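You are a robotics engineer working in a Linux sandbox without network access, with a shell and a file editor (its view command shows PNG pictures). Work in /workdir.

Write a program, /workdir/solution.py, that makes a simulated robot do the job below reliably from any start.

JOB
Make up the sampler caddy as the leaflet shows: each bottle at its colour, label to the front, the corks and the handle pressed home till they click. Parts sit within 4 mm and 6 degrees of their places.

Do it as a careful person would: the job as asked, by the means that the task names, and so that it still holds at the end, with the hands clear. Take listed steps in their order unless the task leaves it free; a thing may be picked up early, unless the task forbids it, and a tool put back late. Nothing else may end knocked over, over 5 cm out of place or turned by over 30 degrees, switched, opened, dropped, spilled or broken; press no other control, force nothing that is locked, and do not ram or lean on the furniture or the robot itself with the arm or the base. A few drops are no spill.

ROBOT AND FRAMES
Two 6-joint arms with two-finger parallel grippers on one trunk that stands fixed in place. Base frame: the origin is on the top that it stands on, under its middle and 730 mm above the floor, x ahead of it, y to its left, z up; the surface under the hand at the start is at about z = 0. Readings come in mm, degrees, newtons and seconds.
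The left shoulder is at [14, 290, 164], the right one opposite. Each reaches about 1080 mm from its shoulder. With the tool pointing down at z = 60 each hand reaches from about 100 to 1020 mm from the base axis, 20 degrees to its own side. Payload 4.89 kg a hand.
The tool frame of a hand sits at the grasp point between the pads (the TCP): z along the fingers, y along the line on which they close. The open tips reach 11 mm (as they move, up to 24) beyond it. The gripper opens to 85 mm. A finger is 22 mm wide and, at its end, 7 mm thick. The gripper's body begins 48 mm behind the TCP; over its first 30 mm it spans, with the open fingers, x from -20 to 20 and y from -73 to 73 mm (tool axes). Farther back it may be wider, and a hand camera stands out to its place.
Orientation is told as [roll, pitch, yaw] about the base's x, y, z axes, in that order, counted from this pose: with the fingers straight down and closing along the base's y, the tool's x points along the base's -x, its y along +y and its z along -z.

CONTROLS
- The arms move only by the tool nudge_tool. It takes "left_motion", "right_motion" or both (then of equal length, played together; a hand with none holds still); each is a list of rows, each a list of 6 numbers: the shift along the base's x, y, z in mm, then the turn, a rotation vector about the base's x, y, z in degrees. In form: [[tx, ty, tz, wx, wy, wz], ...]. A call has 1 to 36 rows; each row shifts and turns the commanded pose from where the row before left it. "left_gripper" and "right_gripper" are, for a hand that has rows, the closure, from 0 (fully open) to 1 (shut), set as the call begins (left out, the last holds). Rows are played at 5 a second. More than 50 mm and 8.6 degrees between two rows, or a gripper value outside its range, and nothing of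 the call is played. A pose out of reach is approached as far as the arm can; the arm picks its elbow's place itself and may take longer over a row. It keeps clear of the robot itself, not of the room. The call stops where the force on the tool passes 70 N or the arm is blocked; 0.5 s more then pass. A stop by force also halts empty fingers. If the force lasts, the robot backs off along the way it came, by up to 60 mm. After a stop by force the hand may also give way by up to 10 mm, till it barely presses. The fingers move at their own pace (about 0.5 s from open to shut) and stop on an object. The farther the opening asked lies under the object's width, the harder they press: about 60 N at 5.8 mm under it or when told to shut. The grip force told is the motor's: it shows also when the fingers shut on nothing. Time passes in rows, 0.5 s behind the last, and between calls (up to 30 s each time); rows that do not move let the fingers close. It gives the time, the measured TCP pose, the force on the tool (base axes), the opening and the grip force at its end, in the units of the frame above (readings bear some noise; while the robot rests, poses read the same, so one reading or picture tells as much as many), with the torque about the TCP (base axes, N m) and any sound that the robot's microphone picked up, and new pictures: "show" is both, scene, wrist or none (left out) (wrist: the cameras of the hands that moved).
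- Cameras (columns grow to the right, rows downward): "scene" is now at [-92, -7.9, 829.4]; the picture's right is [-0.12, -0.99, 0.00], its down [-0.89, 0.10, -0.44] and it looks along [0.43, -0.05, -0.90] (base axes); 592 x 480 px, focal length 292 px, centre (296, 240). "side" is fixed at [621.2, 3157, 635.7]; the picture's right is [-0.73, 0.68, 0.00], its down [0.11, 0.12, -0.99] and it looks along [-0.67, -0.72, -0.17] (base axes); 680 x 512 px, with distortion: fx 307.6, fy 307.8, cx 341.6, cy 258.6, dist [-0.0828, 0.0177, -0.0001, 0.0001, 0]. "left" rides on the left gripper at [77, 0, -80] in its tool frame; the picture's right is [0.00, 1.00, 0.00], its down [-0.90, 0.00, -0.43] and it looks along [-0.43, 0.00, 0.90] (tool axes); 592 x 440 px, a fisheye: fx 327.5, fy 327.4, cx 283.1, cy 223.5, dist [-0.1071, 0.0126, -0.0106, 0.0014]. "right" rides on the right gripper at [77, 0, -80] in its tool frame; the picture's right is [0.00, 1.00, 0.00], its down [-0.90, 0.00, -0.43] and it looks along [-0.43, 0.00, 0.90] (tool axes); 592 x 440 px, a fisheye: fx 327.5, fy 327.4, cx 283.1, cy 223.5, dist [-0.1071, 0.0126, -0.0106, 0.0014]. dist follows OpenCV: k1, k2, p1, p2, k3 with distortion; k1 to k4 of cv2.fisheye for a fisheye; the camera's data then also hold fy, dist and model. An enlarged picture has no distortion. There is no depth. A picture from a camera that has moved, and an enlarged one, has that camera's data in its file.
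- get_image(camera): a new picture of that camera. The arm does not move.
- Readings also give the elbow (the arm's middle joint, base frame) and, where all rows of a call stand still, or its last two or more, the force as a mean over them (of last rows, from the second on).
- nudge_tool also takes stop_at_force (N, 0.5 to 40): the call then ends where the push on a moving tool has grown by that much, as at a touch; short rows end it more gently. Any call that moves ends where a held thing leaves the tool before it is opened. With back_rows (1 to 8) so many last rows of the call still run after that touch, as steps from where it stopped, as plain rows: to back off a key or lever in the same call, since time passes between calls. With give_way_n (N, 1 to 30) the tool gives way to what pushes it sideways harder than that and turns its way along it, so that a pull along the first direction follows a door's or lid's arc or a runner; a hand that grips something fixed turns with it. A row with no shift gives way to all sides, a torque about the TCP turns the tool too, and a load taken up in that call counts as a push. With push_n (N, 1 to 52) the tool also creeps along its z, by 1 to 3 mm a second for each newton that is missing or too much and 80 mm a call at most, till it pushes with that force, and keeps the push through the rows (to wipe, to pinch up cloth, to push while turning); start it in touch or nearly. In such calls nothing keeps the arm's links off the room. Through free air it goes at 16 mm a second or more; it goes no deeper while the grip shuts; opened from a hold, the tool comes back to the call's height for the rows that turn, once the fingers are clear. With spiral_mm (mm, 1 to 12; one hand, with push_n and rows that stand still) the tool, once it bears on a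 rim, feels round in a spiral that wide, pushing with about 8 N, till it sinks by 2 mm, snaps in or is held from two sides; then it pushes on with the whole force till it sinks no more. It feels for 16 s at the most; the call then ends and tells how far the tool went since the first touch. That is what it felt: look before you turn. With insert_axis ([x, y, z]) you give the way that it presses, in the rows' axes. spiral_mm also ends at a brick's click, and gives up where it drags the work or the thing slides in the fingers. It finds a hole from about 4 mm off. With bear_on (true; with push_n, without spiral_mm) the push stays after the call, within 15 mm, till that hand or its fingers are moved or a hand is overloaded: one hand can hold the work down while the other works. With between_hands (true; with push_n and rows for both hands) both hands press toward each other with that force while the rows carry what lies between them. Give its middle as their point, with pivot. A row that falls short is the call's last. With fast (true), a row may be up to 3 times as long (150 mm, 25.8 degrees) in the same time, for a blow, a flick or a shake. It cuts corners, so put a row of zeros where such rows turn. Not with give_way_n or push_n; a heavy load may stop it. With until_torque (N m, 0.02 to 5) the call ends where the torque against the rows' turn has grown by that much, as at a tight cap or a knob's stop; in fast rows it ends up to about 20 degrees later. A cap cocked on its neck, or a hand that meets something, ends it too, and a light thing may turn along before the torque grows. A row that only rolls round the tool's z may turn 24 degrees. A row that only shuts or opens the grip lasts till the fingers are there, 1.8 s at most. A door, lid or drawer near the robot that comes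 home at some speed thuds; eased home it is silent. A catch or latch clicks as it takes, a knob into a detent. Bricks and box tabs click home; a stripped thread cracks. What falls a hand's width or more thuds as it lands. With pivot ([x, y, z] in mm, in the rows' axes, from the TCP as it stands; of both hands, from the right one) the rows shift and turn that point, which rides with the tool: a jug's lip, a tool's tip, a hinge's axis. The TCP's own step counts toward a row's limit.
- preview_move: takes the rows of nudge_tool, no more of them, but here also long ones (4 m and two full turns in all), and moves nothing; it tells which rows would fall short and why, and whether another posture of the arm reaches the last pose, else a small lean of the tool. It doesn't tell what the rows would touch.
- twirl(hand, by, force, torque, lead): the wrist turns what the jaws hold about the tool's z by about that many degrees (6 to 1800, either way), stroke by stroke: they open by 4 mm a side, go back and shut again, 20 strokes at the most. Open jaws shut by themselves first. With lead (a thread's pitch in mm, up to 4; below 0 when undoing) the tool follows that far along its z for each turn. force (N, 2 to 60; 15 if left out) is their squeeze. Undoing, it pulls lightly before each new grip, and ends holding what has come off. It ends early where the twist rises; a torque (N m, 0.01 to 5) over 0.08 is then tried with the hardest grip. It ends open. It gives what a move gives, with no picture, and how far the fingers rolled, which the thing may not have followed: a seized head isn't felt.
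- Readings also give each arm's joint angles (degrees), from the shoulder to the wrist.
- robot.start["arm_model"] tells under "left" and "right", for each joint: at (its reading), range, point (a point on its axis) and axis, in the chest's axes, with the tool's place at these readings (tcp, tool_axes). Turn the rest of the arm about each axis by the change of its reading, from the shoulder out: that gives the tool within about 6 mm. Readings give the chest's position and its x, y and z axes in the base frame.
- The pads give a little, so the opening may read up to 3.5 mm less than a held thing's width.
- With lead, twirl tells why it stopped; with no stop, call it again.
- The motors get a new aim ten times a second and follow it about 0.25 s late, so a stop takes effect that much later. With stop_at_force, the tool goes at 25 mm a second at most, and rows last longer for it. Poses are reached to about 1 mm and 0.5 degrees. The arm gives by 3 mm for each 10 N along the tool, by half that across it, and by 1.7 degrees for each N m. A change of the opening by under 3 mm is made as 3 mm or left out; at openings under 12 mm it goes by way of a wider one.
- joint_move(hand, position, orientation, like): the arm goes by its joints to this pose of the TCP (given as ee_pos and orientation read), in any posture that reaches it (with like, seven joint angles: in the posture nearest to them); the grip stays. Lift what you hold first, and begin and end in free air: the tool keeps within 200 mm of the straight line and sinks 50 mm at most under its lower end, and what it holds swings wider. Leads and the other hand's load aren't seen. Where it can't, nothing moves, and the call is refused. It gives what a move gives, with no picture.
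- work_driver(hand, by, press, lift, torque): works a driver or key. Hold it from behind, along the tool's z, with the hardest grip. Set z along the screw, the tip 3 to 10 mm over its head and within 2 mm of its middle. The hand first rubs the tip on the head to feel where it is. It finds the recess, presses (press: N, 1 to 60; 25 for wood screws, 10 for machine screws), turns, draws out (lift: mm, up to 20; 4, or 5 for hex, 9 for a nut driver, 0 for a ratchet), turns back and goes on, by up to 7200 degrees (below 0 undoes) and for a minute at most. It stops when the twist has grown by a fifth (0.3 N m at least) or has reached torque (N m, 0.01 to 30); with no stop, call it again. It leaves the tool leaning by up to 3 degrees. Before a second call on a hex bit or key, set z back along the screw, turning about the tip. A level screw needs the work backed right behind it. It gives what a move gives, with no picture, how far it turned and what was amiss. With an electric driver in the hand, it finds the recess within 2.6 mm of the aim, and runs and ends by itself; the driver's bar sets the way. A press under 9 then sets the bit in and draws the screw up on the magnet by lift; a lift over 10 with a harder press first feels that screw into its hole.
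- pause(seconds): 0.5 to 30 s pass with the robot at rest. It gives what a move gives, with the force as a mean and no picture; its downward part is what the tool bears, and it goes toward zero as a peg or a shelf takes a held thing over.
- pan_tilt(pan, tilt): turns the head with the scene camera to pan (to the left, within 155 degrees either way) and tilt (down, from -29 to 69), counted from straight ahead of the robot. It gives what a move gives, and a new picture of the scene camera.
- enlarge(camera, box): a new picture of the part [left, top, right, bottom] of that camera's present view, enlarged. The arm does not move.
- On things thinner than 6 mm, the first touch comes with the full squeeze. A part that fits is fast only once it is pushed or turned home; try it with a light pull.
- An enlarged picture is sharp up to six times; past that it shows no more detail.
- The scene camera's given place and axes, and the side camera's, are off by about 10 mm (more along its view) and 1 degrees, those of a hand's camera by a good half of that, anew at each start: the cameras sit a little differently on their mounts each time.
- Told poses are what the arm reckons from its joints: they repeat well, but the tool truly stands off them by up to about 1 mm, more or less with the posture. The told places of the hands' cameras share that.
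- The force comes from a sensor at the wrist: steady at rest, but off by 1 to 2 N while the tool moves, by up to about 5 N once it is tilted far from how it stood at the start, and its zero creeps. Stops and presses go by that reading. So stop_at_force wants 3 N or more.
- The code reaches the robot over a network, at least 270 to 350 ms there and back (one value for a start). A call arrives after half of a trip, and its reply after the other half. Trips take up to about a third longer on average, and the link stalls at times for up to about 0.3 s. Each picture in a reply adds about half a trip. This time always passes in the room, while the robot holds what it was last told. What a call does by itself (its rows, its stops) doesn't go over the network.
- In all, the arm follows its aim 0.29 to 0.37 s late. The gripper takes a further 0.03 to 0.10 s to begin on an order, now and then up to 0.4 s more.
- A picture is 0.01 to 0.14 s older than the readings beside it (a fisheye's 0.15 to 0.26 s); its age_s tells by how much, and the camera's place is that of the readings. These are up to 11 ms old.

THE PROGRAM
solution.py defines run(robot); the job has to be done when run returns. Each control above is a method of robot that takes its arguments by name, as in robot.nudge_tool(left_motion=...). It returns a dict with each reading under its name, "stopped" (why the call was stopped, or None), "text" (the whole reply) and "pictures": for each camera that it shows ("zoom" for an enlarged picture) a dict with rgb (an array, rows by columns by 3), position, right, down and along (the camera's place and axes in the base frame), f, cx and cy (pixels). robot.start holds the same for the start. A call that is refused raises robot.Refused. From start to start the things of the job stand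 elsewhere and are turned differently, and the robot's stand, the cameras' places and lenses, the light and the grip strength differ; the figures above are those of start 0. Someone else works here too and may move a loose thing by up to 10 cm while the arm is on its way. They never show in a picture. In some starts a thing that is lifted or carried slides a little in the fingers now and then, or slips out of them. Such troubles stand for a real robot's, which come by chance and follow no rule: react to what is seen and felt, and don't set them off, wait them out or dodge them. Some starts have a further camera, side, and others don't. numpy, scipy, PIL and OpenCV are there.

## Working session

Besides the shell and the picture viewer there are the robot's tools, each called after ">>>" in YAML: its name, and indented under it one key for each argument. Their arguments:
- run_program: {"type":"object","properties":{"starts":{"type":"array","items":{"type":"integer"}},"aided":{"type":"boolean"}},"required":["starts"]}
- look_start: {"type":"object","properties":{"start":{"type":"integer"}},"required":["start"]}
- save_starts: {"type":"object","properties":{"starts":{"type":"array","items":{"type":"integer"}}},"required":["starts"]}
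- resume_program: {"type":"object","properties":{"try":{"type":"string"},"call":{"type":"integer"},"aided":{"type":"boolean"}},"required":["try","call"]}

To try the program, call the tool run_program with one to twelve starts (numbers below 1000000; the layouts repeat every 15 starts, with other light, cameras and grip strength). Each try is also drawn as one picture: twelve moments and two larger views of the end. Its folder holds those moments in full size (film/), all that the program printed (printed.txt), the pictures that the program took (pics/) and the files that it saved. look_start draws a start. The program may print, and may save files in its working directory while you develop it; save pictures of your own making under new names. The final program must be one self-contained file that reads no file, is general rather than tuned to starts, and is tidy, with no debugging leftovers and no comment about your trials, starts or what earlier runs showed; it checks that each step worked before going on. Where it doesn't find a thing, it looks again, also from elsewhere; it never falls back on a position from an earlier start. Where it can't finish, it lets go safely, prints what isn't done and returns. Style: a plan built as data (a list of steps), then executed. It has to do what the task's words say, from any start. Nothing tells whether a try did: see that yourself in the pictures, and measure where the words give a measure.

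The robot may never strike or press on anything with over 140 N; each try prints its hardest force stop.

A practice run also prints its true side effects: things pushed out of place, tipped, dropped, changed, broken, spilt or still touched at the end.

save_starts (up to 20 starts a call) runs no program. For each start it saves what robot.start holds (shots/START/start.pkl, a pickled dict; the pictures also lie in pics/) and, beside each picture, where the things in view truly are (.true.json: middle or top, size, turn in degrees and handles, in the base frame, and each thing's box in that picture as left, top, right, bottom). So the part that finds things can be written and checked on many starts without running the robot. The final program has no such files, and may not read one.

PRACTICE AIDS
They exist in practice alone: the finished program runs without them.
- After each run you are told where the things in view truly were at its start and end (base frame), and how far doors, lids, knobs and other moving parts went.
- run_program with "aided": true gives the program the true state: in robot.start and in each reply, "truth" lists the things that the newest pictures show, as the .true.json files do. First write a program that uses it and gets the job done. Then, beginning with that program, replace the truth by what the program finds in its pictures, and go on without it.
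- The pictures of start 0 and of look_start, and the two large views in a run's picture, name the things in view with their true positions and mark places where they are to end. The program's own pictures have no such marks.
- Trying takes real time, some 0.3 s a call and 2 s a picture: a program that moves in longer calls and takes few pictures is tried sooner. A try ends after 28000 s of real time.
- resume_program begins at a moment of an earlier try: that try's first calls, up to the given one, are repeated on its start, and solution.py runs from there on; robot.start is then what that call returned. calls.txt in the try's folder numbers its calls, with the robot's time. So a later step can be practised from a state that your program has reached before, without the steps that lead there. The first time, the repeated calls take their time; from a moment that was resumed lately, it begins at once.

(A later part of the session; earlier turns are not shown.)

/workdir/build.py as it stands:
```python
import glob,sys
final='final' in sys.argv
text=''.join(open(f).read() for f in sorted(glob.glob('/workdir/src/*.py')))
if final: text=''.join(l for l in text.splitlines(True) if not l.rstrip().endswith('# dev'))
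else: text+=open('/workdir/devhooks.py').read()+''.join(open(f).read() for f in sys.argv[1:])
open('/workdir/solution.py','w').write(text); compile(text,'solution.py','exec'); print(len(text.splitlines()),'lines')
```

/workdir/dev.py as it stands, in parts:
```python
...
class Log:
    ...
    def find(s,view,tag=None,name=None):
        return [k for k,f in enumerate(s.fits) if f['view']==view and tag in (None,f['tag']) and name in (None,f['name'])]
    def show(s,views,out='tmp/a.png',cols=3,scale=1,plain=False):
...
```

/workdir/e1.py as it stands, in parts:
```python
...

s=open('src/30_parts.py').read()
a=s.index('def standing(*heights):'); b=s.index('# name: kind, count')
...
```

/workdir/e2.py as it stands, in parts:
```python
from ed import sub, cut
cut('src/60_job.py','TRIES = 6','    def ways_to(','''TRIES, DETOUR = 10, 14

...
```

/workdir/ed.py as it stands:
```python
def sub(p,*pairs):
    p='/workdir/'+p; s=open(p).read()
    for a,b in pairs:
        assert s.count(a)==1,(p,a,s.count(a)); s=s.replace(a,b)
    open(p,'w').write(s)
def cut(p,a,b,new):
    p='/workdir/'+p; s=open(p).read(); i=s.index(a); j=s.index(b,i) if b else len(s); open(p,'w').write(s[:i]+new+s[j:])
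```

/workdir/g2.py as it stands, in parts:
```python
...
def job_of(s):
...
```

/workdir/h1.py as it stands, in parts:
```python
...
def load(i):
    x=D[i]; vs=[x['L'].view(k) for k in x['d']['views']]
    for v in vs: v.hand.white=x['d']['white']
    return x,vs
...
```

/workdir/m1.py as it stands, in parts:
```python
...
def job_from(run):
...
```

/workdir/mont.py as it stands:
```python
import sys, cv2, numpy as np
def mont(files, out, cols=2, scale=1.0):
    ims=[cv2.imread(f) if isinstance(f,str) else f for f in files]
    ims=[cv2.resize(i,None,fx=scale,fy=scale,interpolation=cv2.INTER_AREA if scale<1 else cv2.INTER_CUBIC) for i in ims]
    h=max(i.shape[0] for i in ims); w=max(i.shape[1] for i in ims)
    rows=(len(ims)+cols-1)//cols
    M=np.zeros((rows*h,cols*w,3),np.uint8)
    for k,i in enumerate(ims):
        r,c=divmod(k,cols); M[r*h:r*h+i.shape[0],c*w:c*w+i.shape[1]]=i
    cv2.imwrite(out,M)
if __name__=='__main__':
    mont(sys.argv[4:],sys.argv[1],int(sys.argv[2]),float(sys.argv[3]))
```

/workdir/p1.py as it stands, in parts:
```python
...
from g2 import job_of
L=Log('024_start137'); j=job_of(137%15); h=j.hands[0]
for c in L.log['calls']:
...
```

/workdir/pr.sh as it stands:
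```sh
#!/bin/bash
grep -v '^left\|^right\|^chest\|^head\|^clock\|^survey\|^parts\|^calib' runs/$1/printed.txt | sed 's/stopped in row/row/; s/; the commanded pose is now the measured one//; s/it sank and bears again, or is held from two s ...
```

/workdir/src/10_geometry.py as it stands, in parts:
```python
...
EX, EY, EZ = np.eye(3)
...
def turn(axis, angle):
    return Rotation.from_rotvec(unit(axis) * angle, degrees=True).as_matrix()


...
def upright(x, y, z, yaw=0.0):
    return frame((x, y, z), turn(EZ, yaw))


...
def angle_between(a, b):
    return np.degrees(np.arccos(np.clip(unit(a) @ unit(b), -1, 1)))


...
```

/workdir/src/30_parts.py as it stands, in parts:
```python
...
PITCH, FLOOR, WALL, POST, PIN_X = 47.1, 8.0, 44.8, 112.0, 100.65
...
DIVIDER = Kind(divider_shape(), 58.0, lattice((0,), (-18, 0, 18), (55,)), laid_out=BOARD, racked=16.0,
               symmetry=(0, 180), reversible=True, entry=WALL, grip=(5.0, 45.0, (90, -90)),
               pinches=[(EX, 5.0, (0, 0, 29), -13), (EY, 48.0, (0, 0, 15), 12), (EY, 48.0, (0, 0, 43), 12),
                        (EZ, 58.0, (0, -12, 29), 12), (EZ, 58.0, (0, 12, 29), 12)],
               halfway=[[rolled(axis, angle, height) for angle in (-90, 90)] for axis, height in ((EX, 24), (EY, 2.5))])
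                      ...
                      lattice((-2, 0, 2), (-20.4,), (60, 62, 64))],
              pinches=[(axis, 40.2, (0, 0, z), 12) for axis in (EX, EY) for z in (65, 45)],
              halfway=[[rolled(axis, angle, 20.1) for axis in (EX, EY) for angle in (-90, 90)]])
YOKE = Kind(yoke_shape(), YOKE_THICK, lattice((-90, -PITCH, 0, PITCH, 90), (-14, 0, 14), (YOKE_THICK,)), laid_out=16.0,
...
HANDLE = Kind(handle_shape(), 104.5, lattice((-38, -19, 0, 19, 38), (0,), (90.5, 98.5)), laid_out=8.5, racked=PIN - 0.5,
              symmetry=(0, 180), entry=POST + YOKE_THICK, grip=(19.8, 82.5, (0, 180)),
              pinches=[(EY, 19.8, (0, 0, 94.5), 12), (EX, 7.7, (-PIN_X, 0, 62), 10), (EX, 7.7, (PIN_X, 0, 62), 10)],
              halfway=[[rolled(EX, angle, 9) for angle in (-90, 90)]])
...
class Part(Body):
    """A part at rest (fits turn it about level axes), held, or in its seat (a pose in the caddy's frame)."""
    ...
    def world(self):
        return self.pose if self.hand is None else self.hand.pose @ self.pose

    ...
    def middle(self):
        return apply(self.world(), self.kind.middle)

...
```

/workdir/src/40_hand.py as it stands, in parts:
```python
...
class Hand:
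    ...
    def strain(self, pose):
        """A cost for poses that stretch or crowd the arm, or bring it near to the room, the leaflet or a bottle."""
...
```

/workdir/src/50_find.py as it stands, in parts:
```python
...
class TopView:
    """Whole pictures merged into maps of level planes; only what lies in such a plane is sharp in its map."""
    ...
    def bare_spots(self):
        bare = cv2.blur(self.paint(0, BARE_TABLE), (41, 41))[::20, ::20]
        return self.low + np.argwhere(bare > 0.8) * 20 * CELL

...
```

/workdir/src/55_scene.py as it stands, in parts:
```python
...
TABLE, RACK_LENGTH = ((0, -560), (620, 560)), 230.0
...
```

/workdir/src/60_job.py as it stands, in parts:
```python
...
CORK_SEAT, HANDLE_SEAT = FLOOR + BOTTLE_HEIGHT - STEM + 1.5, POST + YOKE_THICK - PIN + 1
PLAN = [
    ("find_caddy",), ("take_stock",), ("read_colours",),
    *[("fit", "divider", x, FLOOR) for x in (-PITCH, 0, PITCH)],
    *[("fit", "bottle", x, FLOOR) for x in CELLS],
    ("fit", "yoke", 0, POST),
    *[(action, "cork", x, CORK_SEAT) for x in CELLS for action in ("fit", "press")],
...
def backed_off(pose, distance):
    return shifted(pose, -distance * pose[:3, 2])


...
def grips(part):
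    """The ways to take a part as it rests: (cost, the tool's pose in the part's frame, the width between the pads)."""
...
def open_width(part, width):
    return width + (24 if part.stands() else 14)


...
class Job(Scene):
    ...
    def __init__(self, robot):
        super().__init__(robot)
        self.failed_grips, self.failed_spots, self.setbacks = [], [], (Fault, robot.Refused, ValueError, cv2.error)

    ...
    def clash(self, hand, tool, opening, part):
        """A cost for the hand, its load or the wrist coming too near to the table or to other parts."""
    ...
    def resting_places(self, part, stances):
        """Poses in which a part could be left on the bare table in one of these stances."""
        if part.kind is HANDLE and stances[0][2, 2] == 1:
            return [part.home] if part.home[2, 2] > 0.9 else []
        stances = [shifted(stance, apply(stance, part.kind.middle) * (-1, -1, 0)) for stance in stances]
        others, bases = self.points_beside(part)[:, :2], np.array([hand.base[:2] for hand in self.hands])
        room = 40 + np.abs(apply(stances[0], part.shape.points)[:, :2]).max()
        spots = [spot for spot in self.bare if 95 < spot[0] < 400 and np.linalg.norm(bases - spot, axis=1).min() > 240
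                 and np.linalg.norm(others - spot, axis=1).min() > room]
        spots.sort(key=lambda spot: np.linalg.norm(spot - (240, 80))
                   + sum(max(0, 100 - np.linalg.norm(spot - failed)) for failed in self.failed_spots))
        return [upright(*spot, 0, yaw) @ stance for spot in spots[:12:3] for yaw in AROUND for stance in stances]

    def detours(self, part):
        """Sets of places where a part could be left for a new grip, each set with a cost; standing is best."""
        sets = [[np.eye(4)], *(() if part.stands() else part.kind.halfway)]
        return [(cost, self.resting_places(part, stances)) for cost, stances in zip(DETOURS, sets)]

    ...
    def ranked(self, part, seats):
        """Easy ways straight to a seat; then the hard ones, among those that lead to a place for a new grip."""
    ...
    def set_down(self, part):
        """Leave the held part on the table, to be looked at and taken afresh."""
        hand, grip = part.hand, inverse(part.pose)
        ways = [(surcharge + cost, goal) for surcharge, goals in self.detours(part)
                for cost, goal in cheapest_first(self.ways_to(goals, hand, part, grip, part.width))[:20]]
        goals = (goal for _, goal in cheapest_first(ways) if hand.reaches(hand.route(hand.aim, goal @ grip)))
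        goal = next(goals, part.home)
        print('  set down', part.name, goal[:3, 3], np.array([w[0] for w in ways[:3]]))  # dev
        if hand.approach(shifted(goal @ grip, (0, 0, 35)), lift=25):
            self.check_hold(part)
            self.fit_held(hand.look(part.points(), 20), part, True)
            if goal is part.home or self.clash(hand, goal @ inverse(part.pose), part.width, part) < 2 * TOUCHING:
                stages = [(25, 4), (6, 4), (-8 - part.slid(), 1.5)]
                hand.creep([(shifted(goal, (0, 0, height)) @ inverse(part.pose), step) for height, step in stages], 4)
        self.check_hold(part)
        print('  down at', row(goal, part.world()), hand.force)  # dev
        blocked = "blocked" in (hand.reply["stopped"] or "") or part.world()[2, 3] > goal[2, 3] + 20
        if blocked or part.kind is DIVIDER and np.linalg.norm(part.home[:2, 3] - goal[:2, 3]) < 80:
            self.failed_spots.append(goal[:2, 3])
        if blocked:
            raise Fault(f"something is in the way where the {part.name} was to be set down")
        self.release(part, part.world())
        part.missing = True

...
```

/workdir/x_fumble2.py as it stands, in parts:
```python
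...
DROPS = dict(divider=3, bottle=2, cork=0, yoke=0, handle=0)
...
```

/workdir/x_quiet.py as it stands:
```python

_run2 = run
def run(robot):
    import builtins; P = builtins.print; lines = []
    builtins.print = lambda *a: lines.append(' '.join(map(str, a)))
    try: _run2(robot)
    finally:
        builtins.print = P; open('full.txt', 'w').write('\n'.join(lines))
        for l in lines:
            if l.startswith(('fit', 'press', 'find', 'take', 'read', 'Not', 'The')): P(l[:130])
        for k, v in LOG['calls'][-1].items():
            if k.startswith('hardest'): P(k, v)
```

```bash
cd /workdir && cat > e9.py <<'E'
from ed import *
sub('src/60_job.py',
('''        blocked = "blocked" in (hand.reply["stopped"] or "") or part.world()[2, 3] > goal[2, 3] + 20
        if blocked or part.kind is DIVIDER and np.linalg.norm(part.home[:2, 3] - goal[:2, 3]) < 80:
            self.failed_spots.append(goal[:2, 3])
        if blocked:
''','''        self.used_spots.append(goal[:2, 3])
        if "blocked" in (hand.reply["stopped"] or "") or part.world()[2, 3] > goal[2, 3] + 20:
'''),
('self.failed_grips, self.failed_spots,','self.failed_grips, self.used_spots,'),
('sum(max(0, 100 - np.linalg.norm(spot - failed)) for failed in self.failed_spots)','sum(max(0, 120 - 2 * np.linalg.norm(spot - used)) for used in self.used_spots)'))
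E
python3 e9.py; cat > p6.py <<'E'
from m1 import *
from g2 import job_of
import time
for run,v in (('024_start135',46),('024_start139',187),('024_start141',164),('024_start148',32),('024_start137',187),('023_start127',None)):
    j0=job_from(run); L=j0.L; j=job_of(int(run.split('start')[1])%15)
    j.bare=TopView([v for v in j0.overview if v.lens.fisheye is not None],*TABLE).bare_spots()
    f=L.fits[L.find(v)[0]] if v else max((f for f in L.fits if f['name']=='handle' and f['tag']=='inspect'),key=lambda f:f['q'])
    part=Part(f['name'],f['pose']); j.parts=[part]+[Part(n,p) for n,p,_ in f['others']]; j.caddy=[p for p in j.parts if p.name=='caddy'][0]
    z=HANDLE_SEAT if part.kind is HANDLE else FLOOR
    seats=[j.caddy.pose@upright(0,0,z,s) for s in part.kind.symmetry if not part.blank]; t0=time.time(); out=[]
    for c,h,g,w,goal in j.ranked(part,seats): out.append('%.0f%s%.0f/%.0f@%.0fs'%(c,h.name[0],w,angle_between((part.pose@g)[:3,2],-EZ),time.time()-t0))
    print(run,part.name,part.middle(),len(out),' '.join(out[::6]))
E
python3 p6.py
```

```text
024_start135 divider [ 155.68 -334.77    3.92] 57 15l48/44@3s 16l48/34@3s 28l48/34@5s 34l48/36@16s 34l48/16@16s 34l48/24@16s 34l48/14@16s 44r58/55@16s 53r48/56@16s 62r48/46@16s
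024_start139 melon bottle [264.9  278.71  50.21] 0 
024_start141 divider [ 492.14 -384.78    3.03] 42 32l58/25@3s 39r58/25@9s 42r58/15@9s 43r58/5@9s 45r48/15@9s 52l58/15@9s 66l58/35@9s
024_start148 divider [ 438.92 -183.77   32.29] 69 15l5/45@1s 24l5/5@14s 24l5/35@14s 24l5/5@14s 30r5/5@14s 41l5/45@19s 48r5/35@19s 50l58/14@19s 50l58/4@19s 56r5/15@19s 56r58/36@19s 56r58/34@19s
024_start137 divider [ 153.95 -298.41    5.07] 70 16l48/36@2s 17l48/26@2s 26l58/55@5s 28l58/25@5s 29l48/46@5s 34l48/24@15s 34l48/14@15s 34l48/26@15s 34l48/6@15s 40r58/35@15s 44r58/25@15s 63r58/45@15s
023_start127 handle [ 421.09 -354.08   30.22] 40 24l8/23@1s 24l8/3@1s 27l8/3@1s 30r8/23@1s 34r8/17@1s 35r8/7@1s 40r8/7@1s
```

```bash
cd /workdir && cat > p7.py <<'E'
from m1 import *
from g2 import job_of
for run,v in (('024_start139',187),('024_start141',164)):
    j0=job_from(run); L=j0.L; j=job_of(int(run.split('start')[1])%15)
    j.bare=TopView([v for v in j0.overview if v.lens.fisheye is not None],*TABLE).bare_spots()
    f=L.fits[L.find(v)[0]]
    part=Part(f['name'],f['pose']); j.parts=[part]+[Part(n,p) for n,p,_ in f['others']]; j.caddy=[p for p in j.parts if p.name=='caddy'][0]
    print([(c,len(g)) for c,g in j.detours(part)], part.pose[:3].tolist().__repr__()[:0], [(p.name[:4],p.middle()[:2].round().tolist()) for p in j.parts if np.linalg.norm(p.middle()-part.middle())<150])
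    h=j.hands[0]
    R=[(c+min(99,h.strain(part.pose@g))+j.clash(h,part.pose@g,open_width(part,w),part),c,w,angle_between((part.pose@g)[:3,2],-EZ),h.strain(part.pose@g),h.strain(backed_off(part.pose@g,55)),j.clash(h,part.pose@g,open_width(part,w),part)) for c,g,w in grips(part)]
    print(len(R), part.pose[2,:3]); print(np.array(sorted(R)[:6]))
E
python3 p7.py
```

```text
[(14, 48), (24, 192)]  [('melo', [265.0, 279.0]), ('anis', [382.0, 305.0]), ('cork', [285.0, 382.0]), ('cork', [277.0, 314.0]), ('cork', [269.0, 246.0]), ('cork', [261.0, 179.0])]
0 [-0.79  0.61  0.  ]
[]
[(14, 48), (24, 96), (34, 96)]  [('divi', [492.0, -385.0]), ('hand', [411.0, -329.0])]
112 [1.   0.01 0.  ]
[[ 2.37  0.   58.   15.32  2.37  0.    0.  ]
 [ 2.53  0.   58.    5.32  2.53  0.    0.  ]
 [ 4.97  0.   58.   25.32  2.4   0.    2.57]
 [13.13  0.   58.   25.32  3.03  0.   10.1 ]
 [13.87  0.   48.   25.29  4.64   inf  9.23]
 [17.43  0.   58.   15.32  2.99  0.   14.44]]
```

```bash
cd /workdir && cat > e9.py <<'E'
from ed import *
sub('src/30_parts.py',
('''              pinches=[(axis, 40.2, (0, 0, z), 12) for axis in (EX, EY) for z in (65, 45)],
''','''              pinches=[*[(axis, 40.2, (0, 0, z), 12) for axis in (EX, EY) for z in (65, 45)],
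                       *[(turn(EZ, spin) @ EX, 21.0, (0, 0, 118), 9) for spin in (45, 135)]],
'''))
E
python3 e9.py; python3 p7.py | head -5; python3 build.py x_fumble2.py x_quiet.py; grep -n 'FUMBLE' -A3 runs/024_start135/full.txt | head -3 | cut -c1-100; python3 - <<'E'
import pickle
for r in ('135','148'):
    L=pickle.load(open(f'/workdir/runs/024_start{r}/log.pkl','rb')); print(r,[(i,v['clock']) for i,v in enumerate(L['views']) if 12<i<26 and v['pic'].get('model')=='fisheye'][:3])
E
grep -n ' get_image' runs/024_start135/calls.txt | sed -n '8,13p'; grep -n ' get_image' runs/024_start148/calls.txt | sed -n '8,20p'; grep -n FUMBLE runs/024_start148/full.txt
```

```text
[(14, 48), (24, 192)]  [('melo', [265.0, 279.0]), ('anis', [382.0, 305.0]), ('cork', [285.0, 382.0]), ('cork', [277.0, 314.0]), ('cork', [269.0, 246.0]), ('cork', [261.0, 179.0])]
28 [-0.79  0.61  0.  ]
[[ 0.25  0.25 21.   26.06  0.    0.    0.  ]
 [ 0.25  0.25 21.   35.76  0.    0.    0.  ]
 [ 0.47  0.25 21.   16.69  0.22  0.4   0.  ]
2059 lines
26:FUMBLE divider 13 [ 275.4 -265.3  240.9]
27-fit the divider at -47 mm: fumbled
28-     NEW PLACE caddy divider [154.0, -335.0, 3.0] -90.0 tilt 90
135 [(13, 110.4), (14, 117.0), (15, 122.2)]
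148 [(13, 118.2), (14, 124.9), (15, 130.3)]
26:26 49.2 s get_image
32:32 61.8 s get_image
52:52 110.7 s get_image
55:55 117.3 s get_image
58:58 122.5 s get_image
61:61 129.8 s get_image
52:52 118.5 s get_image
55:55 125.2 s get_image
58:58 130.6 s get_image
61:61 138.1 s get_image
64:64 143.4 s get_image
87:87 192.1 s get_image
90:90 198.0 s get_image
93:93 203.9 s get_image
97:97 215.4 s get_image
100:100 220.5 s get_image
137:137 341.8 s get_image
140:140 348.5 s get_image
143:143 355.3 s get_image
26:FUMBLE divider 14 [ 330.6 -201.6  240.5]
38:FUMBLE divider 9 [ 520.2 -171.2  244.2]
78:FUMBLE divider 11 [253.5  68.2 241.9]
208:FUMBLE lemon bottle 10 [322.3 287.5 297.8]
```

>>> resume_program:
  try: "024_start135"
  call: 52
  aided: true

```text
start 135: the program crashed; ended at 111 s after 0 calls; force stops 0; side effects: none; picture: runs/025_start135/film.png
truly, at the start (base frame, mm): sampler caddy middle [359.0, -108.0, 56.0], turned -66.0 degrees; caddy divider middle [246.0, -324.0, 37.0], turned -93.0 degrees; caddy divider middle [243.0, -384.0, 37.0], turned -93.0 degrees; caddy divider middle [240.0, -444.0, 37.0], turned -93.0 degrees; lemon sampler bottle middle [350.0, 147.0, 76.0], turned -91.0 degrees; melon sampler bottle middle [357.0, 289.0, 76.0], turned -99.0 degrees; pistachio sampler bottle middle [346.0, 75.0, 76.0], turned -87.0 degrees; aniseed sampler bottle middle [353.0, 218.0, 76.0], turned -95.0 degrees; neck yoke middle [326.0, -388.0, 19.0], turned -93.0 degrees; wood topped cork middle [245.0, 154.0, 23.0], turned -93.0 degrees; wood topped cork middle [252.0, 290.0, 23.0], turned -93.0 degrees; wood topped cork middle [241.0, 86.0, 23.0], turned -93.0 degrees; wood topped cork middle [248.0, 222.0, 23.0],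 turned -93.0 degrees; caddy handle middle [408.0, -392.0, 61.0], turned -93.0 degrees; lemon print tea towel middle [573.0, 284.0, 18.0], its own corners [[666.0, 299.0, 1.0], [541.0, 397.0, 1.0], [508.0, 147.0, 1.0], [712.0, 265.0, 1.0]], 31% lying open; sampler leaflet middle [581.0, -79.0, 133.0], turned -92.0 degrees
truly, at the end (base frame, mm): sampler caddy middle [359.0, -108.0, 56.0], turned -66.0 degrees; caddy divider middle [246.0, -324.0, 37.0], turned -93.0 degrees; caddy divider middle [154.0, -335.0, 3.0], turned -90.0 degrees; caddy divider middle [240.0, -444.0, 37.0], turned -93.0 degrees; lemon sampler bottle middle [350.0, 147.0, 76.0], turned -91.0 degrees; melon sampler bottle middle [357.0, 289.0, 76.0], turned -99.0 degrees; pistachio sampler bottle middle [346.0, 75.0, 76.0], turned -87.0 degrees; aniseed sampler bottle middle [353.0, 218.0, 76.0], turned -95.0 degrees; neck yoke middle [326.0, -388.0, 19.0], turned -93.0 degrees; wood topped cork middle [245.0, 154.0, 23.0], turned -93.0 degrees; wood topped cork middle [252.0, 290.0, 23.0], turned -93.0 degrees; wood topped cork middle [241.0, 86.0, 23.0], turned -93.0 degrees; wood topped cork middle [248.0, 222.0, 23.0], turned -93.0 degrees; caddy handle middle [408.0, -392.0, 61.0], turned -93.0 degrees; yoke board middle [318.0, -388.0, 14.0], turned -93.0 degrees; sampler leaflet middle [581.0, -79.0, 133.0], turned -92.0 degrees
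run
    try: _run2(robot)
         ~~~~~^^^^^^^
  File "solution.py", line 2047, in run
    builtins.print = P; open('full.txt', 'w').write('\n'.join(lines)); P(lines[-1][:100])
                                                                         ~~~~~^^^^
IndexError: list index out of range

During handling of the above exception, another exception occurred:

Traceback (most recent call last):
  File "solution.py", line 2045, in run
    try: _run2(robot)
         ~~~~~^^^^^^^
  File "solution.py", line 2047, in run
    builtins.print = P; open('full.txt', 'w').write('\n'.join(lines)); P(lines[-1][:100])
                                                                         ~~~~~^^^^
IndexError: list index out of range

During handling of the above exception, another exception occurred:

Traceback (most recent call last):
  File "solution.py", line 2045, in run
    try: _run2(robot)
         ~~~~~^^^^^^^
  File "solution.py", line 2047, in run
    builtins.print = P; open('full.txt', 'w').write('\n'.join(lines)); P(lines[-1][:100])
                                                                         ~~~~~^^^^
IndexError: list index out of range

During handling of the above exception, another exception occurred:

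Traceback (most recent call last):
  File "solution.py", line 2045, in run
    try: _run2(robot)
         ~~~~~^^^^^^^
  File "solution.py", line 2047, in run
    builtins.print = P; open('full.txt', 'w').write('\n'.join(lines)); P(lines[-1][:100])
                                                                         ~~~~~^^^^
IndexError: list index out of range

During handling of the above exception, another exception occurred:

Traceback (most recent call last):
  File "solution.py", line 2053, in run
    try: _run2(robot)
         ~~~~~^^^^^^^
  File "solution.py", line 2047, in run
    builtins.print = P; open('full.txt', 'w').write('\n'.join(lines)); P(lines[-1][:100])
                                                                         ~~~~~^^^^
IndexError: list index out of range

During handling of the above exception, another exception occurred:

Traceback (most recent call last):
  File "solution.py", line 2058, in run
    for k, v in LOG['calls'][-1].items():
                ~~~^^^^^^^^^
KeyError: 'calls'
```

>>> resume_program:
  try: "024_start148"
  call: 87
  aided: true

```text
start 148: the program crashed; ended at 192 s after 0 calls; force stops 0; side effects: none; picture: runs/026_start148/film.png
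truly, at the start (base frame, mm): sampler caddy middle [341.0, -61.0, 56.0], turned -163.0 degrees; caddy divider middle [302.0, -207.0, 37.0], turned -83.0 degrees; caddy divider middle [310.0, -266.0, 37.0], turned -83.0 degrees; caddy divider middle [317.0, -326.0, 37.0], turned -83.0 degrees; lemon sampler bottle middle [318.0, 294.0, 76.0], turned -80.0 degrees; melon sampler bottle middle [298.0, 435.0, 76.0], turned -88.0 degrees; pistachio sampler bottle middle [328.0, 223.0, 76.0], turned -76.0 degrees; aniseed sampler bottle middle [308.0, 365.0, 76.0], turned -84.0 degrees; neck yoke middle [392.0, -256.0, 19.0], turned -83.0 degrees; wood topped cork middle [214.0, 281.0, 23.0], turned -82.0 degrees; wood topped cork middle [194.0, 415.0, 23.0], turned -82.0 degrees; wood topped cork middle [223.0, 213.0, 23.0], turned -82.0 degrees; wood topped cork middle [204.0, 348.0, 23.0], turned -82.0 degrees; caddy handle middle [473.0, -246.0, 61.0], turned -83.0 degrees; folded blue t-shirt middle [222.0, 841.0, 52.0], turned -83.0 degrees; folded blue t-shirt middle [223.0, 836.0, 31.0], turned -82.0 degrees
truly, at the end (base frame, mm): sampler caddy middle [341.0, -61.0, 56.0], turned -163.0 degrees; caddy divider middle [302.0, -207.0, 37.0], turned -83.0 degrees; caddy divider middle [440.0, -183.0, 32.0], turned -83.0 degrees; caddy divider middle [317.0, -326.0, 37.0], turned -83.0 degrees; lemon sampler bottle middle [318.0, 294.0, 76.0], turned -80.0 degrees; melon sampler bottle middle [298.0, 435.0, 76.0], turned -88.0 degrees; pistachio sampler bottle middle [328.0, 223.0, 76.0], turned -76.0 degrees; aniseed sampler bottle middle [308.0, 365.0, 76.0], turned -84.0 degrees; neck yoke middle [392.0, -256.0, 19.0], turned -82.0 degrees; wood topped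 cork middle [214.0, 281.0, 23.0], turned -82.0 degrees; wood topped cork middle [223.0, 213.0, 23.0], turned -82.0 degrees; wood topped cork middle [204.0, 348.0, 23.0], turned -82.0 degrees; caddy handle middle [473.0, -246.0, 61.0], turned -83.0 degrees; yoke board middle [384.0, -257.0, 14.0], turned -83.0 degrees; sampler leaflet middle [602.0, 28.0, 133.0], turned -83.0 degrees
run
    try: _run2(robot)
         ~~~~~^^^^^^^
  File "solution.py", line 2047, in run
    builtins.print = P; open('full.txt', 'w').write('\n'.join(lines)); P(lines[-1][:100])
                                                                         ~~~~~^^^^
IndexError: list index out of range

During handling of the above exception, another exception occurred:

Traceback (most recent call last):
  File "solution.py", line 2045, in run
    try: _run2(robot)
         ~~~~~^^^^^^^
  File "solution.py", line 2047, in run
    builtins.print = P; open('full.txt', 'w').write('\n'.join(lines)); P(lines[-1][:100])
                                                                         ~~~~~^^^^
IndexError: list index out of range

During handling of the above exception, another exception occurred:

Traceback (most recent call last):
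  File "solution.py", line 2045, in run
    try: _run2(robot)
         ~~~~~^^^^^^^
  File "solution.py", line 2047, in run
    builtins.print = P; open('full.txt', 'w').write('\n'.join(lines)); P(lines[-1][:100])
                                                                         ~~~~~^^^^
IndexError: list index out of range

During handling of the above exception, another exception occurred:

Traceback (most recent call last):
  File "solution.py", line 2045, in run
    try: _run2(robot)
         ~~~~~^^^^^^^
  File "solution.py", line 2047, in run
    builtins.print = P; open('full.txt', 'w').write('\n'.join(lines)); P(lines[-1][:100])
                                                                         ~~~~~^^^^
IndexError: list index out of range

During handling of the above exception, another exception occurred:

Traceback (most recent call last):
  File "solution.py", line 2053, in run
    try: _run2(robot)
         ~~~~~^^^^^^^
  File "solution.py", line 2047, in run
    builtins.print = P; open('full.txt', 'w').write('\n'.join(lines)); P(lines[-1][:100])
                                                                         ~~~~~^^^^
IndexError: list index out of range

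During handling of the above exception, another exception occurred:

Traceback (most recent call last):
  File "solution.py", line 2058, in run
    for k, v in LOG['calls'][-1].items():
                ~~~^^^^^^^^^
KeyError: 'calls'
```

```bash
cd /workdir && python3 - <<'E'
import pickle
s=pickle.load(open('/workdir/shots/0/start.pkl','rb')); m={k:{'point':[list(map(float,s['arm_model'][k]['point'][0]))]} for k in ('left','right')}
open('/workdir/x_resume.py','w').write('''
_run3 = run
def run(robot):
    class R:
        def __getattr__(s, k): return getattr(robot, k)
    r = R(); r.start = {'arm_model': %r, 'chest position': [0, 0, 164.0], **robot.start, **robot.pause(seconds=0.5)}
    r.start['pictures'] = {n: robot.get_image(camera=n)['pictures'][n] for n in ('left', 'right')}
    _run3(r)
'''%m)
print(m)
E
python3 build.py x_fumble2.py x_resume.py
```

```text
{'left': {'point': [[60.0, 420.0, 0.0]]}, 'right': {'point': [[60.0, -420.0, 0.0]]}}
2055 lines
```

>>> resume_program:
  try: "024_start135"
  call: 52
  aided: true

```text
start 135: the program ran to its end; ended at 4483 s after 1761 calls; force stops 0; side effects: none; picture: runs/027_start135/film.png
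truly, at the start (base frame, mm): sampler caddy middle [359.0, -108.0, 56.0], turned -66.0 degrees; caddy divider middle [246.0, -324.0, 37.0], turned -93.0 degrees; caddy divider middle [243.0, -384.0, 37.0], turned -93.0 degrees; caddy divider middle [240.0, -444.0, 37.0], turned -93.0 degrees; lemon sampler bottle middle [350.0, 147.0, 76.0], turned -91.0 degrees; melon sampler bottle middle [357.0, 289.0, 76.0], turned -99.0 degrees; pistachio sampler bottle middle [346.0, 75.0, 76.0], turned -87.0 degrees; aniseed sampler bottle middle [353.0, 218.0, 76.0], turned -95.0 degrees; neck yoke middle [326.0, -388.0, 19.0], turned -93.0 degrees; wood topped cork middle [245.0, 154.0, 23.0], turned -93.0 degrees; wood topped cork middle [252.0, 290.0, 23.0], turned -93.0 degrees; wood topped cork middle [241.0, 86.0, 23.0], turned -93.0 degrees; wood topped cork middle [248.0, 222.0, 23.0], turned -93.0 degrees; caddy handle middle [408.0, -392.0, 61.0], turned -93.0 degrees; lemon print tea towel middle [573.0, 284.0, 18.0], its own corners [[666.0, 299.0, 1.0], [541.0, 397.0, 1.0], [508.0, 147.0, 1.0], [712.0, 265.0, 1.0]], 31% lying open; sampler leaflet middle [581.0, -79.0, 133.0], turned -92.0 degrees
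truly, at the end (base frame, mm): sampler caddy middle [358.0, -106.0, 56.0], turned -67.0 degrees; caddy divider middle [340.0, -63.0, 37.0], turned -67.0 degrees; caddy divider middle [359.0, -106.0, 37.0], turned -67.0 degrees; caddy divider middle [377.0, -149.0, 37.0], turned 113.0 degrees; lemon sampler bottle middle [172.0, 305.0, 26.0], turned 176.0 degrees; melon sampler bottle middle [357.0, 289.0, 76.0], turned -99.0 degrees; pistachio sampler bottle middle [346.0, 75.0, 76.0], turned -87.0 degrees; aniseed sampler bottle middle [353.0, 218.0, 76.0], turned -95.0 degrees; neck yoke middle [326.0, -388.0, 19.0], turned -93.0 degrees; wood topped cork middle [244.0, 154.0, 23.0], turned -92.0 degrees; wood topped cork middle [252.0, 290.0, 23.0], turned -93.0 degrees; wood topped cork middle [241.0, 86.0, 23.0], turned -93.0 degrees; wood topped cork middle [248.0, 222.0, 23.0], turned -93.0 degrees; caddy handle middle [408.0, -392.0, 61.0], turned -93.0 degrees
Not done: fit the bottle at -71 mm; fit the bottle at -24 mm; fit the bottle at 24 mm; fit the bottl
```

```bash
cd /workdir; grep -n 'FUMBLE\|^fit the\|^choose\|set down \|DRAW\|leant\|blocked\|NEW PLACE lemon' runs/027_start135/full.txt | sed 's/  */ /g; s/np.float64//g' | cut -c1-130 | head -70
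```

```text
22:choose divider 0.23 left 5.0 lean 0 0 [341.45 -64.88 7.98]
34:choose divider 0.36 left 5.0 lean 0 0 [ 358.33 -106.66 7.83]
38:FUMBLE divider 9 [ 226.8 -411. 241. ]
39:fit the divider at 0 mm: fumbled
55:choose divider 15.18 left 48.0 lean 45 45 [200. -40. 58.]
57:fit the divider at 0 mm: the divider has something in the way
89:choose divider 21.29 left 48.0 lean 46 45 [200. -40. 58.]
91:fit the divider at 0 mm: the divider has something in the way
122:choose divider 26.88 left 48.0 lean 44 45 [200. -40. 0.]
125:fit the divider at 0 mm: the divider has to be set down and taken afresh
126: set down divider [160. 80. 0.] [14.42 14.42 14.42]
133:fit the divider at 0 mm: the divider has slipped out
145:choose divider 15.5 left 48.0 lean 45 45 [200. -40. 0.]
148:fit the divider at 0 mm: the divider has to be set down and taken afresh
149: set down divider [160. 80. 0.] [14.4 14.4 14.4]
161:choose divider 0.19 left 5.0 lean 0 0 [ 358.33 -106.66 7.83]
186:fit the divider at 47 mm: the divider is out of reach
235:choose divider 21.8 right 48.0 lean 46 35 [200. 0. 0.]
239:fit the divider at 47 mm: the divider has to be set down and taken afresh
240: set down divider [200. 0. 0.] [14. 14. 14.]
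261:choose divider 15.2 left 48.0 lean 44 45 [160. 0. 0.]
264:fit the divider at 47 mm: the divider has to be set down and taken afresh
266: set down divider [160. 160. 0.] [14.44 14.44 14.44]
272:fit the divider at 47 mm: something is in the way where the divider was to be set down
273: set down divider [200.86 -1.4 4.12] []
291:choose divider 15.42 left 48.0 lean 46 45 [240. -80. 58.]
294:fit the divider at 47 mm: the divider has to be set down and taken afresh
295: set down divider [120. -40. 0.] [14.43 14.43 14.43]
351:choose divider 17.77 left 48.0 lean 36 55 [160. 120. 58.]
354:fit the divider at 47 mm: the divider has to be set down and taken afresh
358: set down divider [120. 40. 0.] [15.76 15.76 15.76]
370:choose divider 0.38 left 5.0 lean 0 0 [ 376.88 -149.6 7.93]
387:choose lemon bottle 3.5 left 21.0 lean 0 0 [330.24 -41.28 7.79]
390:FUMBLE lemon bottle 6 [350.1 145.7 281.4]
391:fit the bottle at -71 mm: fumbled
392: NEW PLACE lemon sampler bottle [261.0, 140.0, 54.0] -96.0 tilt 69
398:choose lemon bottle 16.38 left 40.2 lean 30 45 [120. 120. 0.]
401:fit the bottle at -71 mm: the lemon bottle has to be set down and taken afresh
404: set down lemon bottle [160. 200. 0.] [14.44 14.44 14.44]
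409: NEW PLACE lemon sampler bottle [160.0, 201.0, 68.0] 120.0 tilt 0
421:choose lemon bottle 6.02 left 21.0 lean 25 25 [330.24 -41.28 7.79]
425:FUMBLE lemon bottle 9 [157. 192.1 298.2]
426:fit the bottle at -71 mm: fumbled
427: NEW PLACE lemon sampler bottle [172.0, 305.0, 26.0] 176.0 tilt 90
446:fit the bottle at -71 mm: the lemon bottle is out of reach
465:fit the bottle at -71 mm: the lemon bottle is out of reach
484:fit the bottle at -71 mm: the lemon bottle is out of reach
509:fit the bottle at -71 mm: the lemon bottle is out of reach
528:fit the bottle at -71 mm: the lemon bottle cannot be found
547:fit the bottle at -71 mm: the lemon bottle cannot be found
566:fit the bottle at -71 mm: the lemon bottle cannot be found
585:fit the bottle at -71 mm: the lemon bottle cannot be found
604:fit the bottle at -71 mm: the lemon bottle cannot be found
```

```bash
cd /workdir && sed -n '428,446p;55,57p;126,133p;264,275p' runs/027_start135/full.txt | grep -v '   spot\|  fits' | sed 's/  */ /g; s/row [0-9, ]*(/(/; s/hand would fall short//; s/; the commanded pose is now the measured one//' | cut -c1-210; cat > p1.py <<'E'
from dev import *
L=Log('027_start135'); vs=[f['view'] for f in L.fits if f['tag']=='inspect' and f['name']=='lemon bottle' and np.linalg.norm(Part(f['name'],f['pose']).middle()-(172,305,26))<10]; print(vs)
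v=vs[0]; L.show([v-7,v-5,v-3,v-2,v-1,v],'tmp/a.png',3,0.7)
E
python3 p1.py
```

```text
choose divider 15.18 left 48.0 lean 45 45 [200. -40. 58.]
 [357] v28 rest divider q=0.91 [ 184.93 -333.68 3.75] moved [-1.01 0.39 -0.02 -0. -0. -0.12] vs truth [ 1.94 -0.21 0.95] yaw 66.5 tilt 90
fit the divider at 0 mm: the divider has something in the way
 set down divider [160. 80. 0.] [14.42 14.42 14.42]
 NEW PLACE caddy divider [170.0, 81.0, 68.0] -180.0 tilt 146
 NEW PLACE caddy divider [190.0, -387.0, 15.0] 177.0 tilt 78
 [617] v53 held divider q=0.74 [161.21 79.76 25.41] moved [ 7.17 -0.17 7.42 0.42 -0.18 -0.95] vs truth [ -8.99 -0.74 -13.59] yaw 0.7 tilt 146 SLIDE [9.22 0.44 3.31]
 [620] left at [140. 80.4 65. ] off [ -0.21 -0.44 -23.35 -0.17 -0.11 -0.21] f [ 0.5 -0.2 -0.3] w 7.2 stopped in (left hand): the held thing left the tool {}
fit the divider at 0 mm: the divider has slipped out
fit the divider at 47 mm: the divider has to be set down and taken afresh
 PREVIEW left : (row 32: the arm would meet the robot's body; short by 4.0 mm and 0.0 degrees; no clear posture reaches the last pose from here; it does with the tool turned by [-9.0, -5.0, -11.0] degrees about
 set down divider [160. 160. 0.] [14.44 14.44 14.44]
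 NEW PLACE caddy divider [161.0, 162.0, 64.0] 60.0 tilt 1
 [1370] v127 held divider q=0.87 [159.89 159.89 34.34] moved [-3.31 0.04 3.86 0.62 7.35 -0.37] vs truth [ 0.56 1.14 -0.89] yaw -0.1 tilt 1
 down at [-0.11 -0.11 34.34 -6.43 3.31 -0.1 ] [ 0.2 -0.4 -0.7]
fit the divider at 47 mm: something is in the way where the divider was to be set down
 set down divider [200.86 -1.4 4.12] []
 NEW PLACE caddy divider [187.0, -28.0, 43.0] -114.0 tilt 82
 [2308] v226 inspect lemon bottle q=0.60 [166.51 238.1 25.53] vs truth [-0.42 0.41 -0.33] yaw -0.4 tilt 90
 [2329] v229 inspect lemon bottle q=0.08 [174.2 324.82 29.94] vs truth [ -2.85 -47.49 4.04] yaw -0.2 tilt 90
 [2351] v232 inspect lemon bottle q=0.47 [168.12 237.29 27.43] vs truth [ 0.32 -0.35 0.59] yaw -178.7 tilt 90
 [2442] v242 inspect lemon bottle q=0.58 [167.1 235.22 29.81] vs truth [ 0.14 -2.47 3.22] yaw 179.2 tilt 90
 [2466] v245 inspect lemon bottle q=0.07 [173.7 326.9 28.81] vs truth [ -3.36 -45.4 3.81] yaw -1.1 tilt 90
 [2488] v248 inspect lemon bottle q=0.47 [169.58 236.22 30.92] vs truth [ 1.63 -1.43 3.27] yaw -177.3 tilt 90
fit the bottle at -71 mm: the lemon bottle is out of reach
[226, 232, 242, 248, 256, 259, 262, 275, 286, 305, 316, 322, 338, 341, 355, 358, 368, 371, 374, 382, 388, 401, 412, 415, 418, 434, 442, 458, 461, 464, 491]
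```

View /workdir/tmp/a.png

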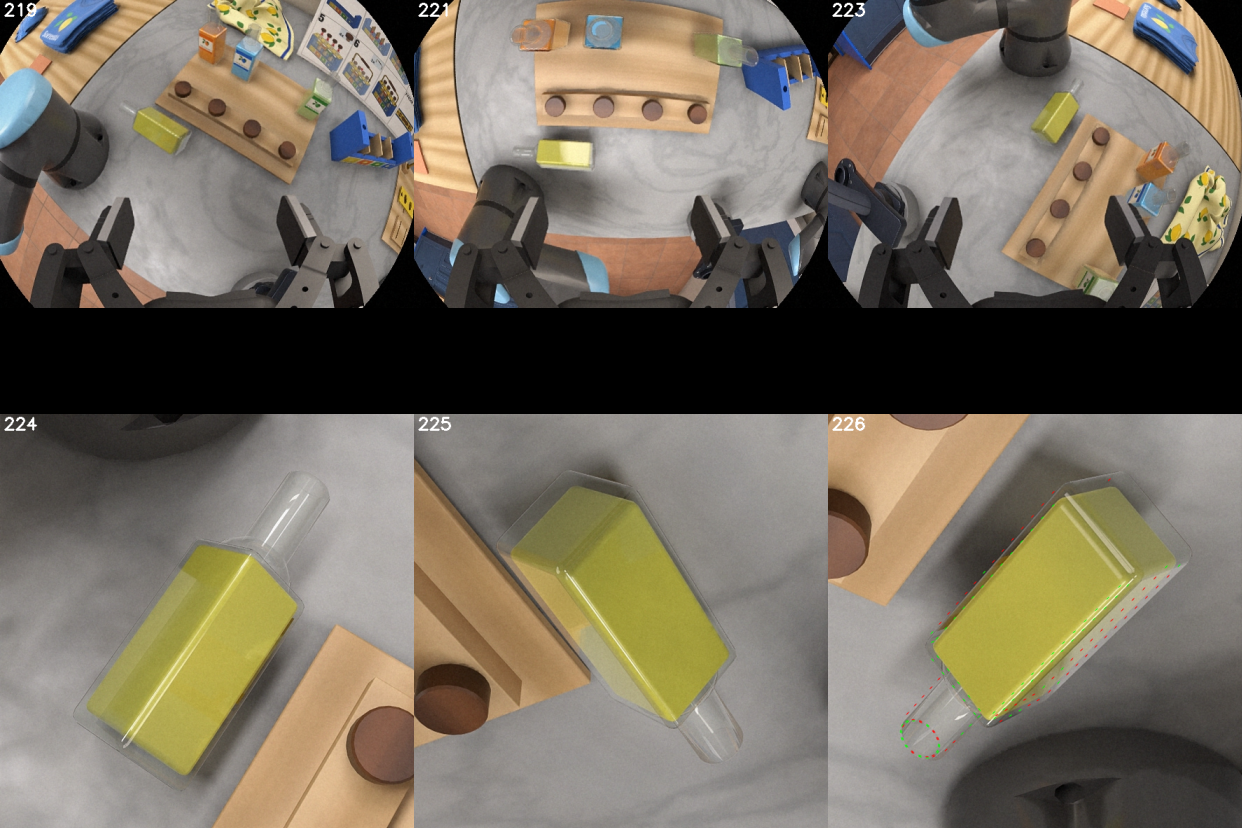

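```bash
cd /workdir && cat > e9.py <<'E'
from ed import *
sub('src/30_parts.py',
('''              pinches=[*[(axis, 40.2, (0, 0, z), 12) for axis in (EX, EY) for z in (65, 45)],
                       *[(turn(EZ, spin) @ EX, 21.0, (0, 0, 118), 9) for spin in (45, 135)]],
''','''              pinches=[(turn(EZ, spin) @ axis, width, (0, 0, z), 12) for axis in (EX, EY)
                       for spin, width, z in ((0, 40.2, 65), (0, 40.2, 45), (45, 52.0, 45), (45, 21.0, 118))],
'''))
E
python3 e9.py; cat > x_nodrop.py <<'E'
DROPS.update(divider=0, bottle=0)
del PLAN[6:]
E
python3 build.py x_fumble2.py x_nodrop.py x_resume.py
```

```text
2057 lines
```

>>> resume_program:
  try: "024_start148"
  call: 87
  aided: true

```text
start 148: the program ran to its end; ended at 657 s after 187 calls; force stops 0; side effects: none; picture: runs/028_start148/film.png
truly, at the start (base frame, mm): sampler caddy middle [341.0, -61.0, 56.0], turned -163.0 degrees; caddy divider middle [302.0, -207.0, 37.0], turned -83.0 degrees; caddy divider middle [310.0, -266.0, 37.0], turned -83.0 degrees; caddy divider middle [317.0, -326.0, 37.0], turned -83.0 degrees; lemon sampler bottle middle [318.0, 294.0, 76.0], turned -80.0 degrees; melon sampler bottle middle [298.0, 435.0, 76.0], turned -88.0 degrees; pistachio sampler bottle middle [328.0, 223.0, 76.0], turned -76.0 degrees; aniseed sampler bottle middle [308.0, 365.0, 76.0], turned -84.0 degrees; neck yoke middle [392.0, -256.0, 19.0], turned -83.0 degrees; wood topped cork middle [214.0, 281.0, 23.0], turned -82.0 degrees; wood topped cork middle [194.0, 415.0, 23.0], turned -82.0 degrees; wood topped cork middle [223.0, 213.0, 23.0], turned -82.0 degrees; wood topped cork middle [204.0, 348.0, 23.0], turned -82.0 degrees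; caddy handle middle [473.0, -246.0, 61.0], turned -83.0 degrees; folded blue t-shirt middle [222.0, 841.0, 52.0], turned -83.0 degrees; folded blue t-shirt middle [223.0, 836.0, 31.0], turned -82.0 degrees
truly, at the end (base frame, mm): sampler caddy middle [340.0, -61.0, 56.0], turned -163.0 degrees; caddy divider middle [341.0, -61.0, 37.0], turned 17.0 degrees; caddy divider middle [296.0, -75.0, 37.0], turned 17.0 degrees; caddy divider middle [385.0, -48.0, 37.0], turned 16.0 degrees; lemon sampler bottle middle [318.0, 294.0, 76.0], turned -80.0 degrees; melon sampler bottle middle [298.0, 435.0, 76.0], turned -88.0 degrees; pistachio sampler bottle middle [328.0, 223.0, 76.0], turned -76.0 degrees; aniseed sampler bottle middle [308.0, 365.0, 76.0], turned -84.0 degrees; neck yoke middle [392.0, -256.0, 19.0], turned -82.0 degrees; wood topped cork middle [214.0, 281.0, 23.0], turned -82.0 degrees; wood topped cork middle [194.0, 415.0, 23.0], turned -82.0 degrees; wood topped cork middle [223.0, 213.0, 23.0], turned -82.0 degrees; wood topped cork middle [204.0, 348.0, 23.0], turned -82.0 degrees; caddy handle middle [473.0, -246.0, 61.0], turned -83.0 degrees
The caddy is made up.
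```

```bash
cd /workdir && cat > ev.sh <<'E'
#!/bin/bash
# ev.sh RUN [n] : main events
grep -n 'FUMBLE\|^fit the\|^press the\|^choose\|set down \[\|  set down\|DRAW\|leant\|blocked' runs/$1/full.txt | grep -v 'fumbled\|taken afresh' | sed 's/  */ /g; s/np.float64//g; s/fit the [a-z]* at [-0-9]* mm: //' | cut -c1-110 | tail -${2:-40}
E
chmod +x ev.sh; ./ev.sh 028_start148
```

```text
22:choose divider 0.56 left 5.0 lean 0 0 [387.04 -47.78 7.96]
34:choose divider 0.36 left 5.0 lean 0 0 [342.05 -61.08 7.98]
46:choose divider 0.22 left 5.0 lean 0 0 [297.18 -74.44 8.09]
48:the divider was missed by the fingers
59:choose divider 14.91 left 5.0 lean 45 45 [240. 80. 58.]
62: DRAW OUT [-12.5 -21.65 0. ] 0.0
64: set down divider [240. 80. 0.] [14.45 14.45 14.45]
77:choose divider 0.49 left 5.0 lean 0 0 [297.18 -74.44 8.09]
```

```bash
cd /workdir && python3 build.py x_fumble2.py
```

```text
2047 lines
```

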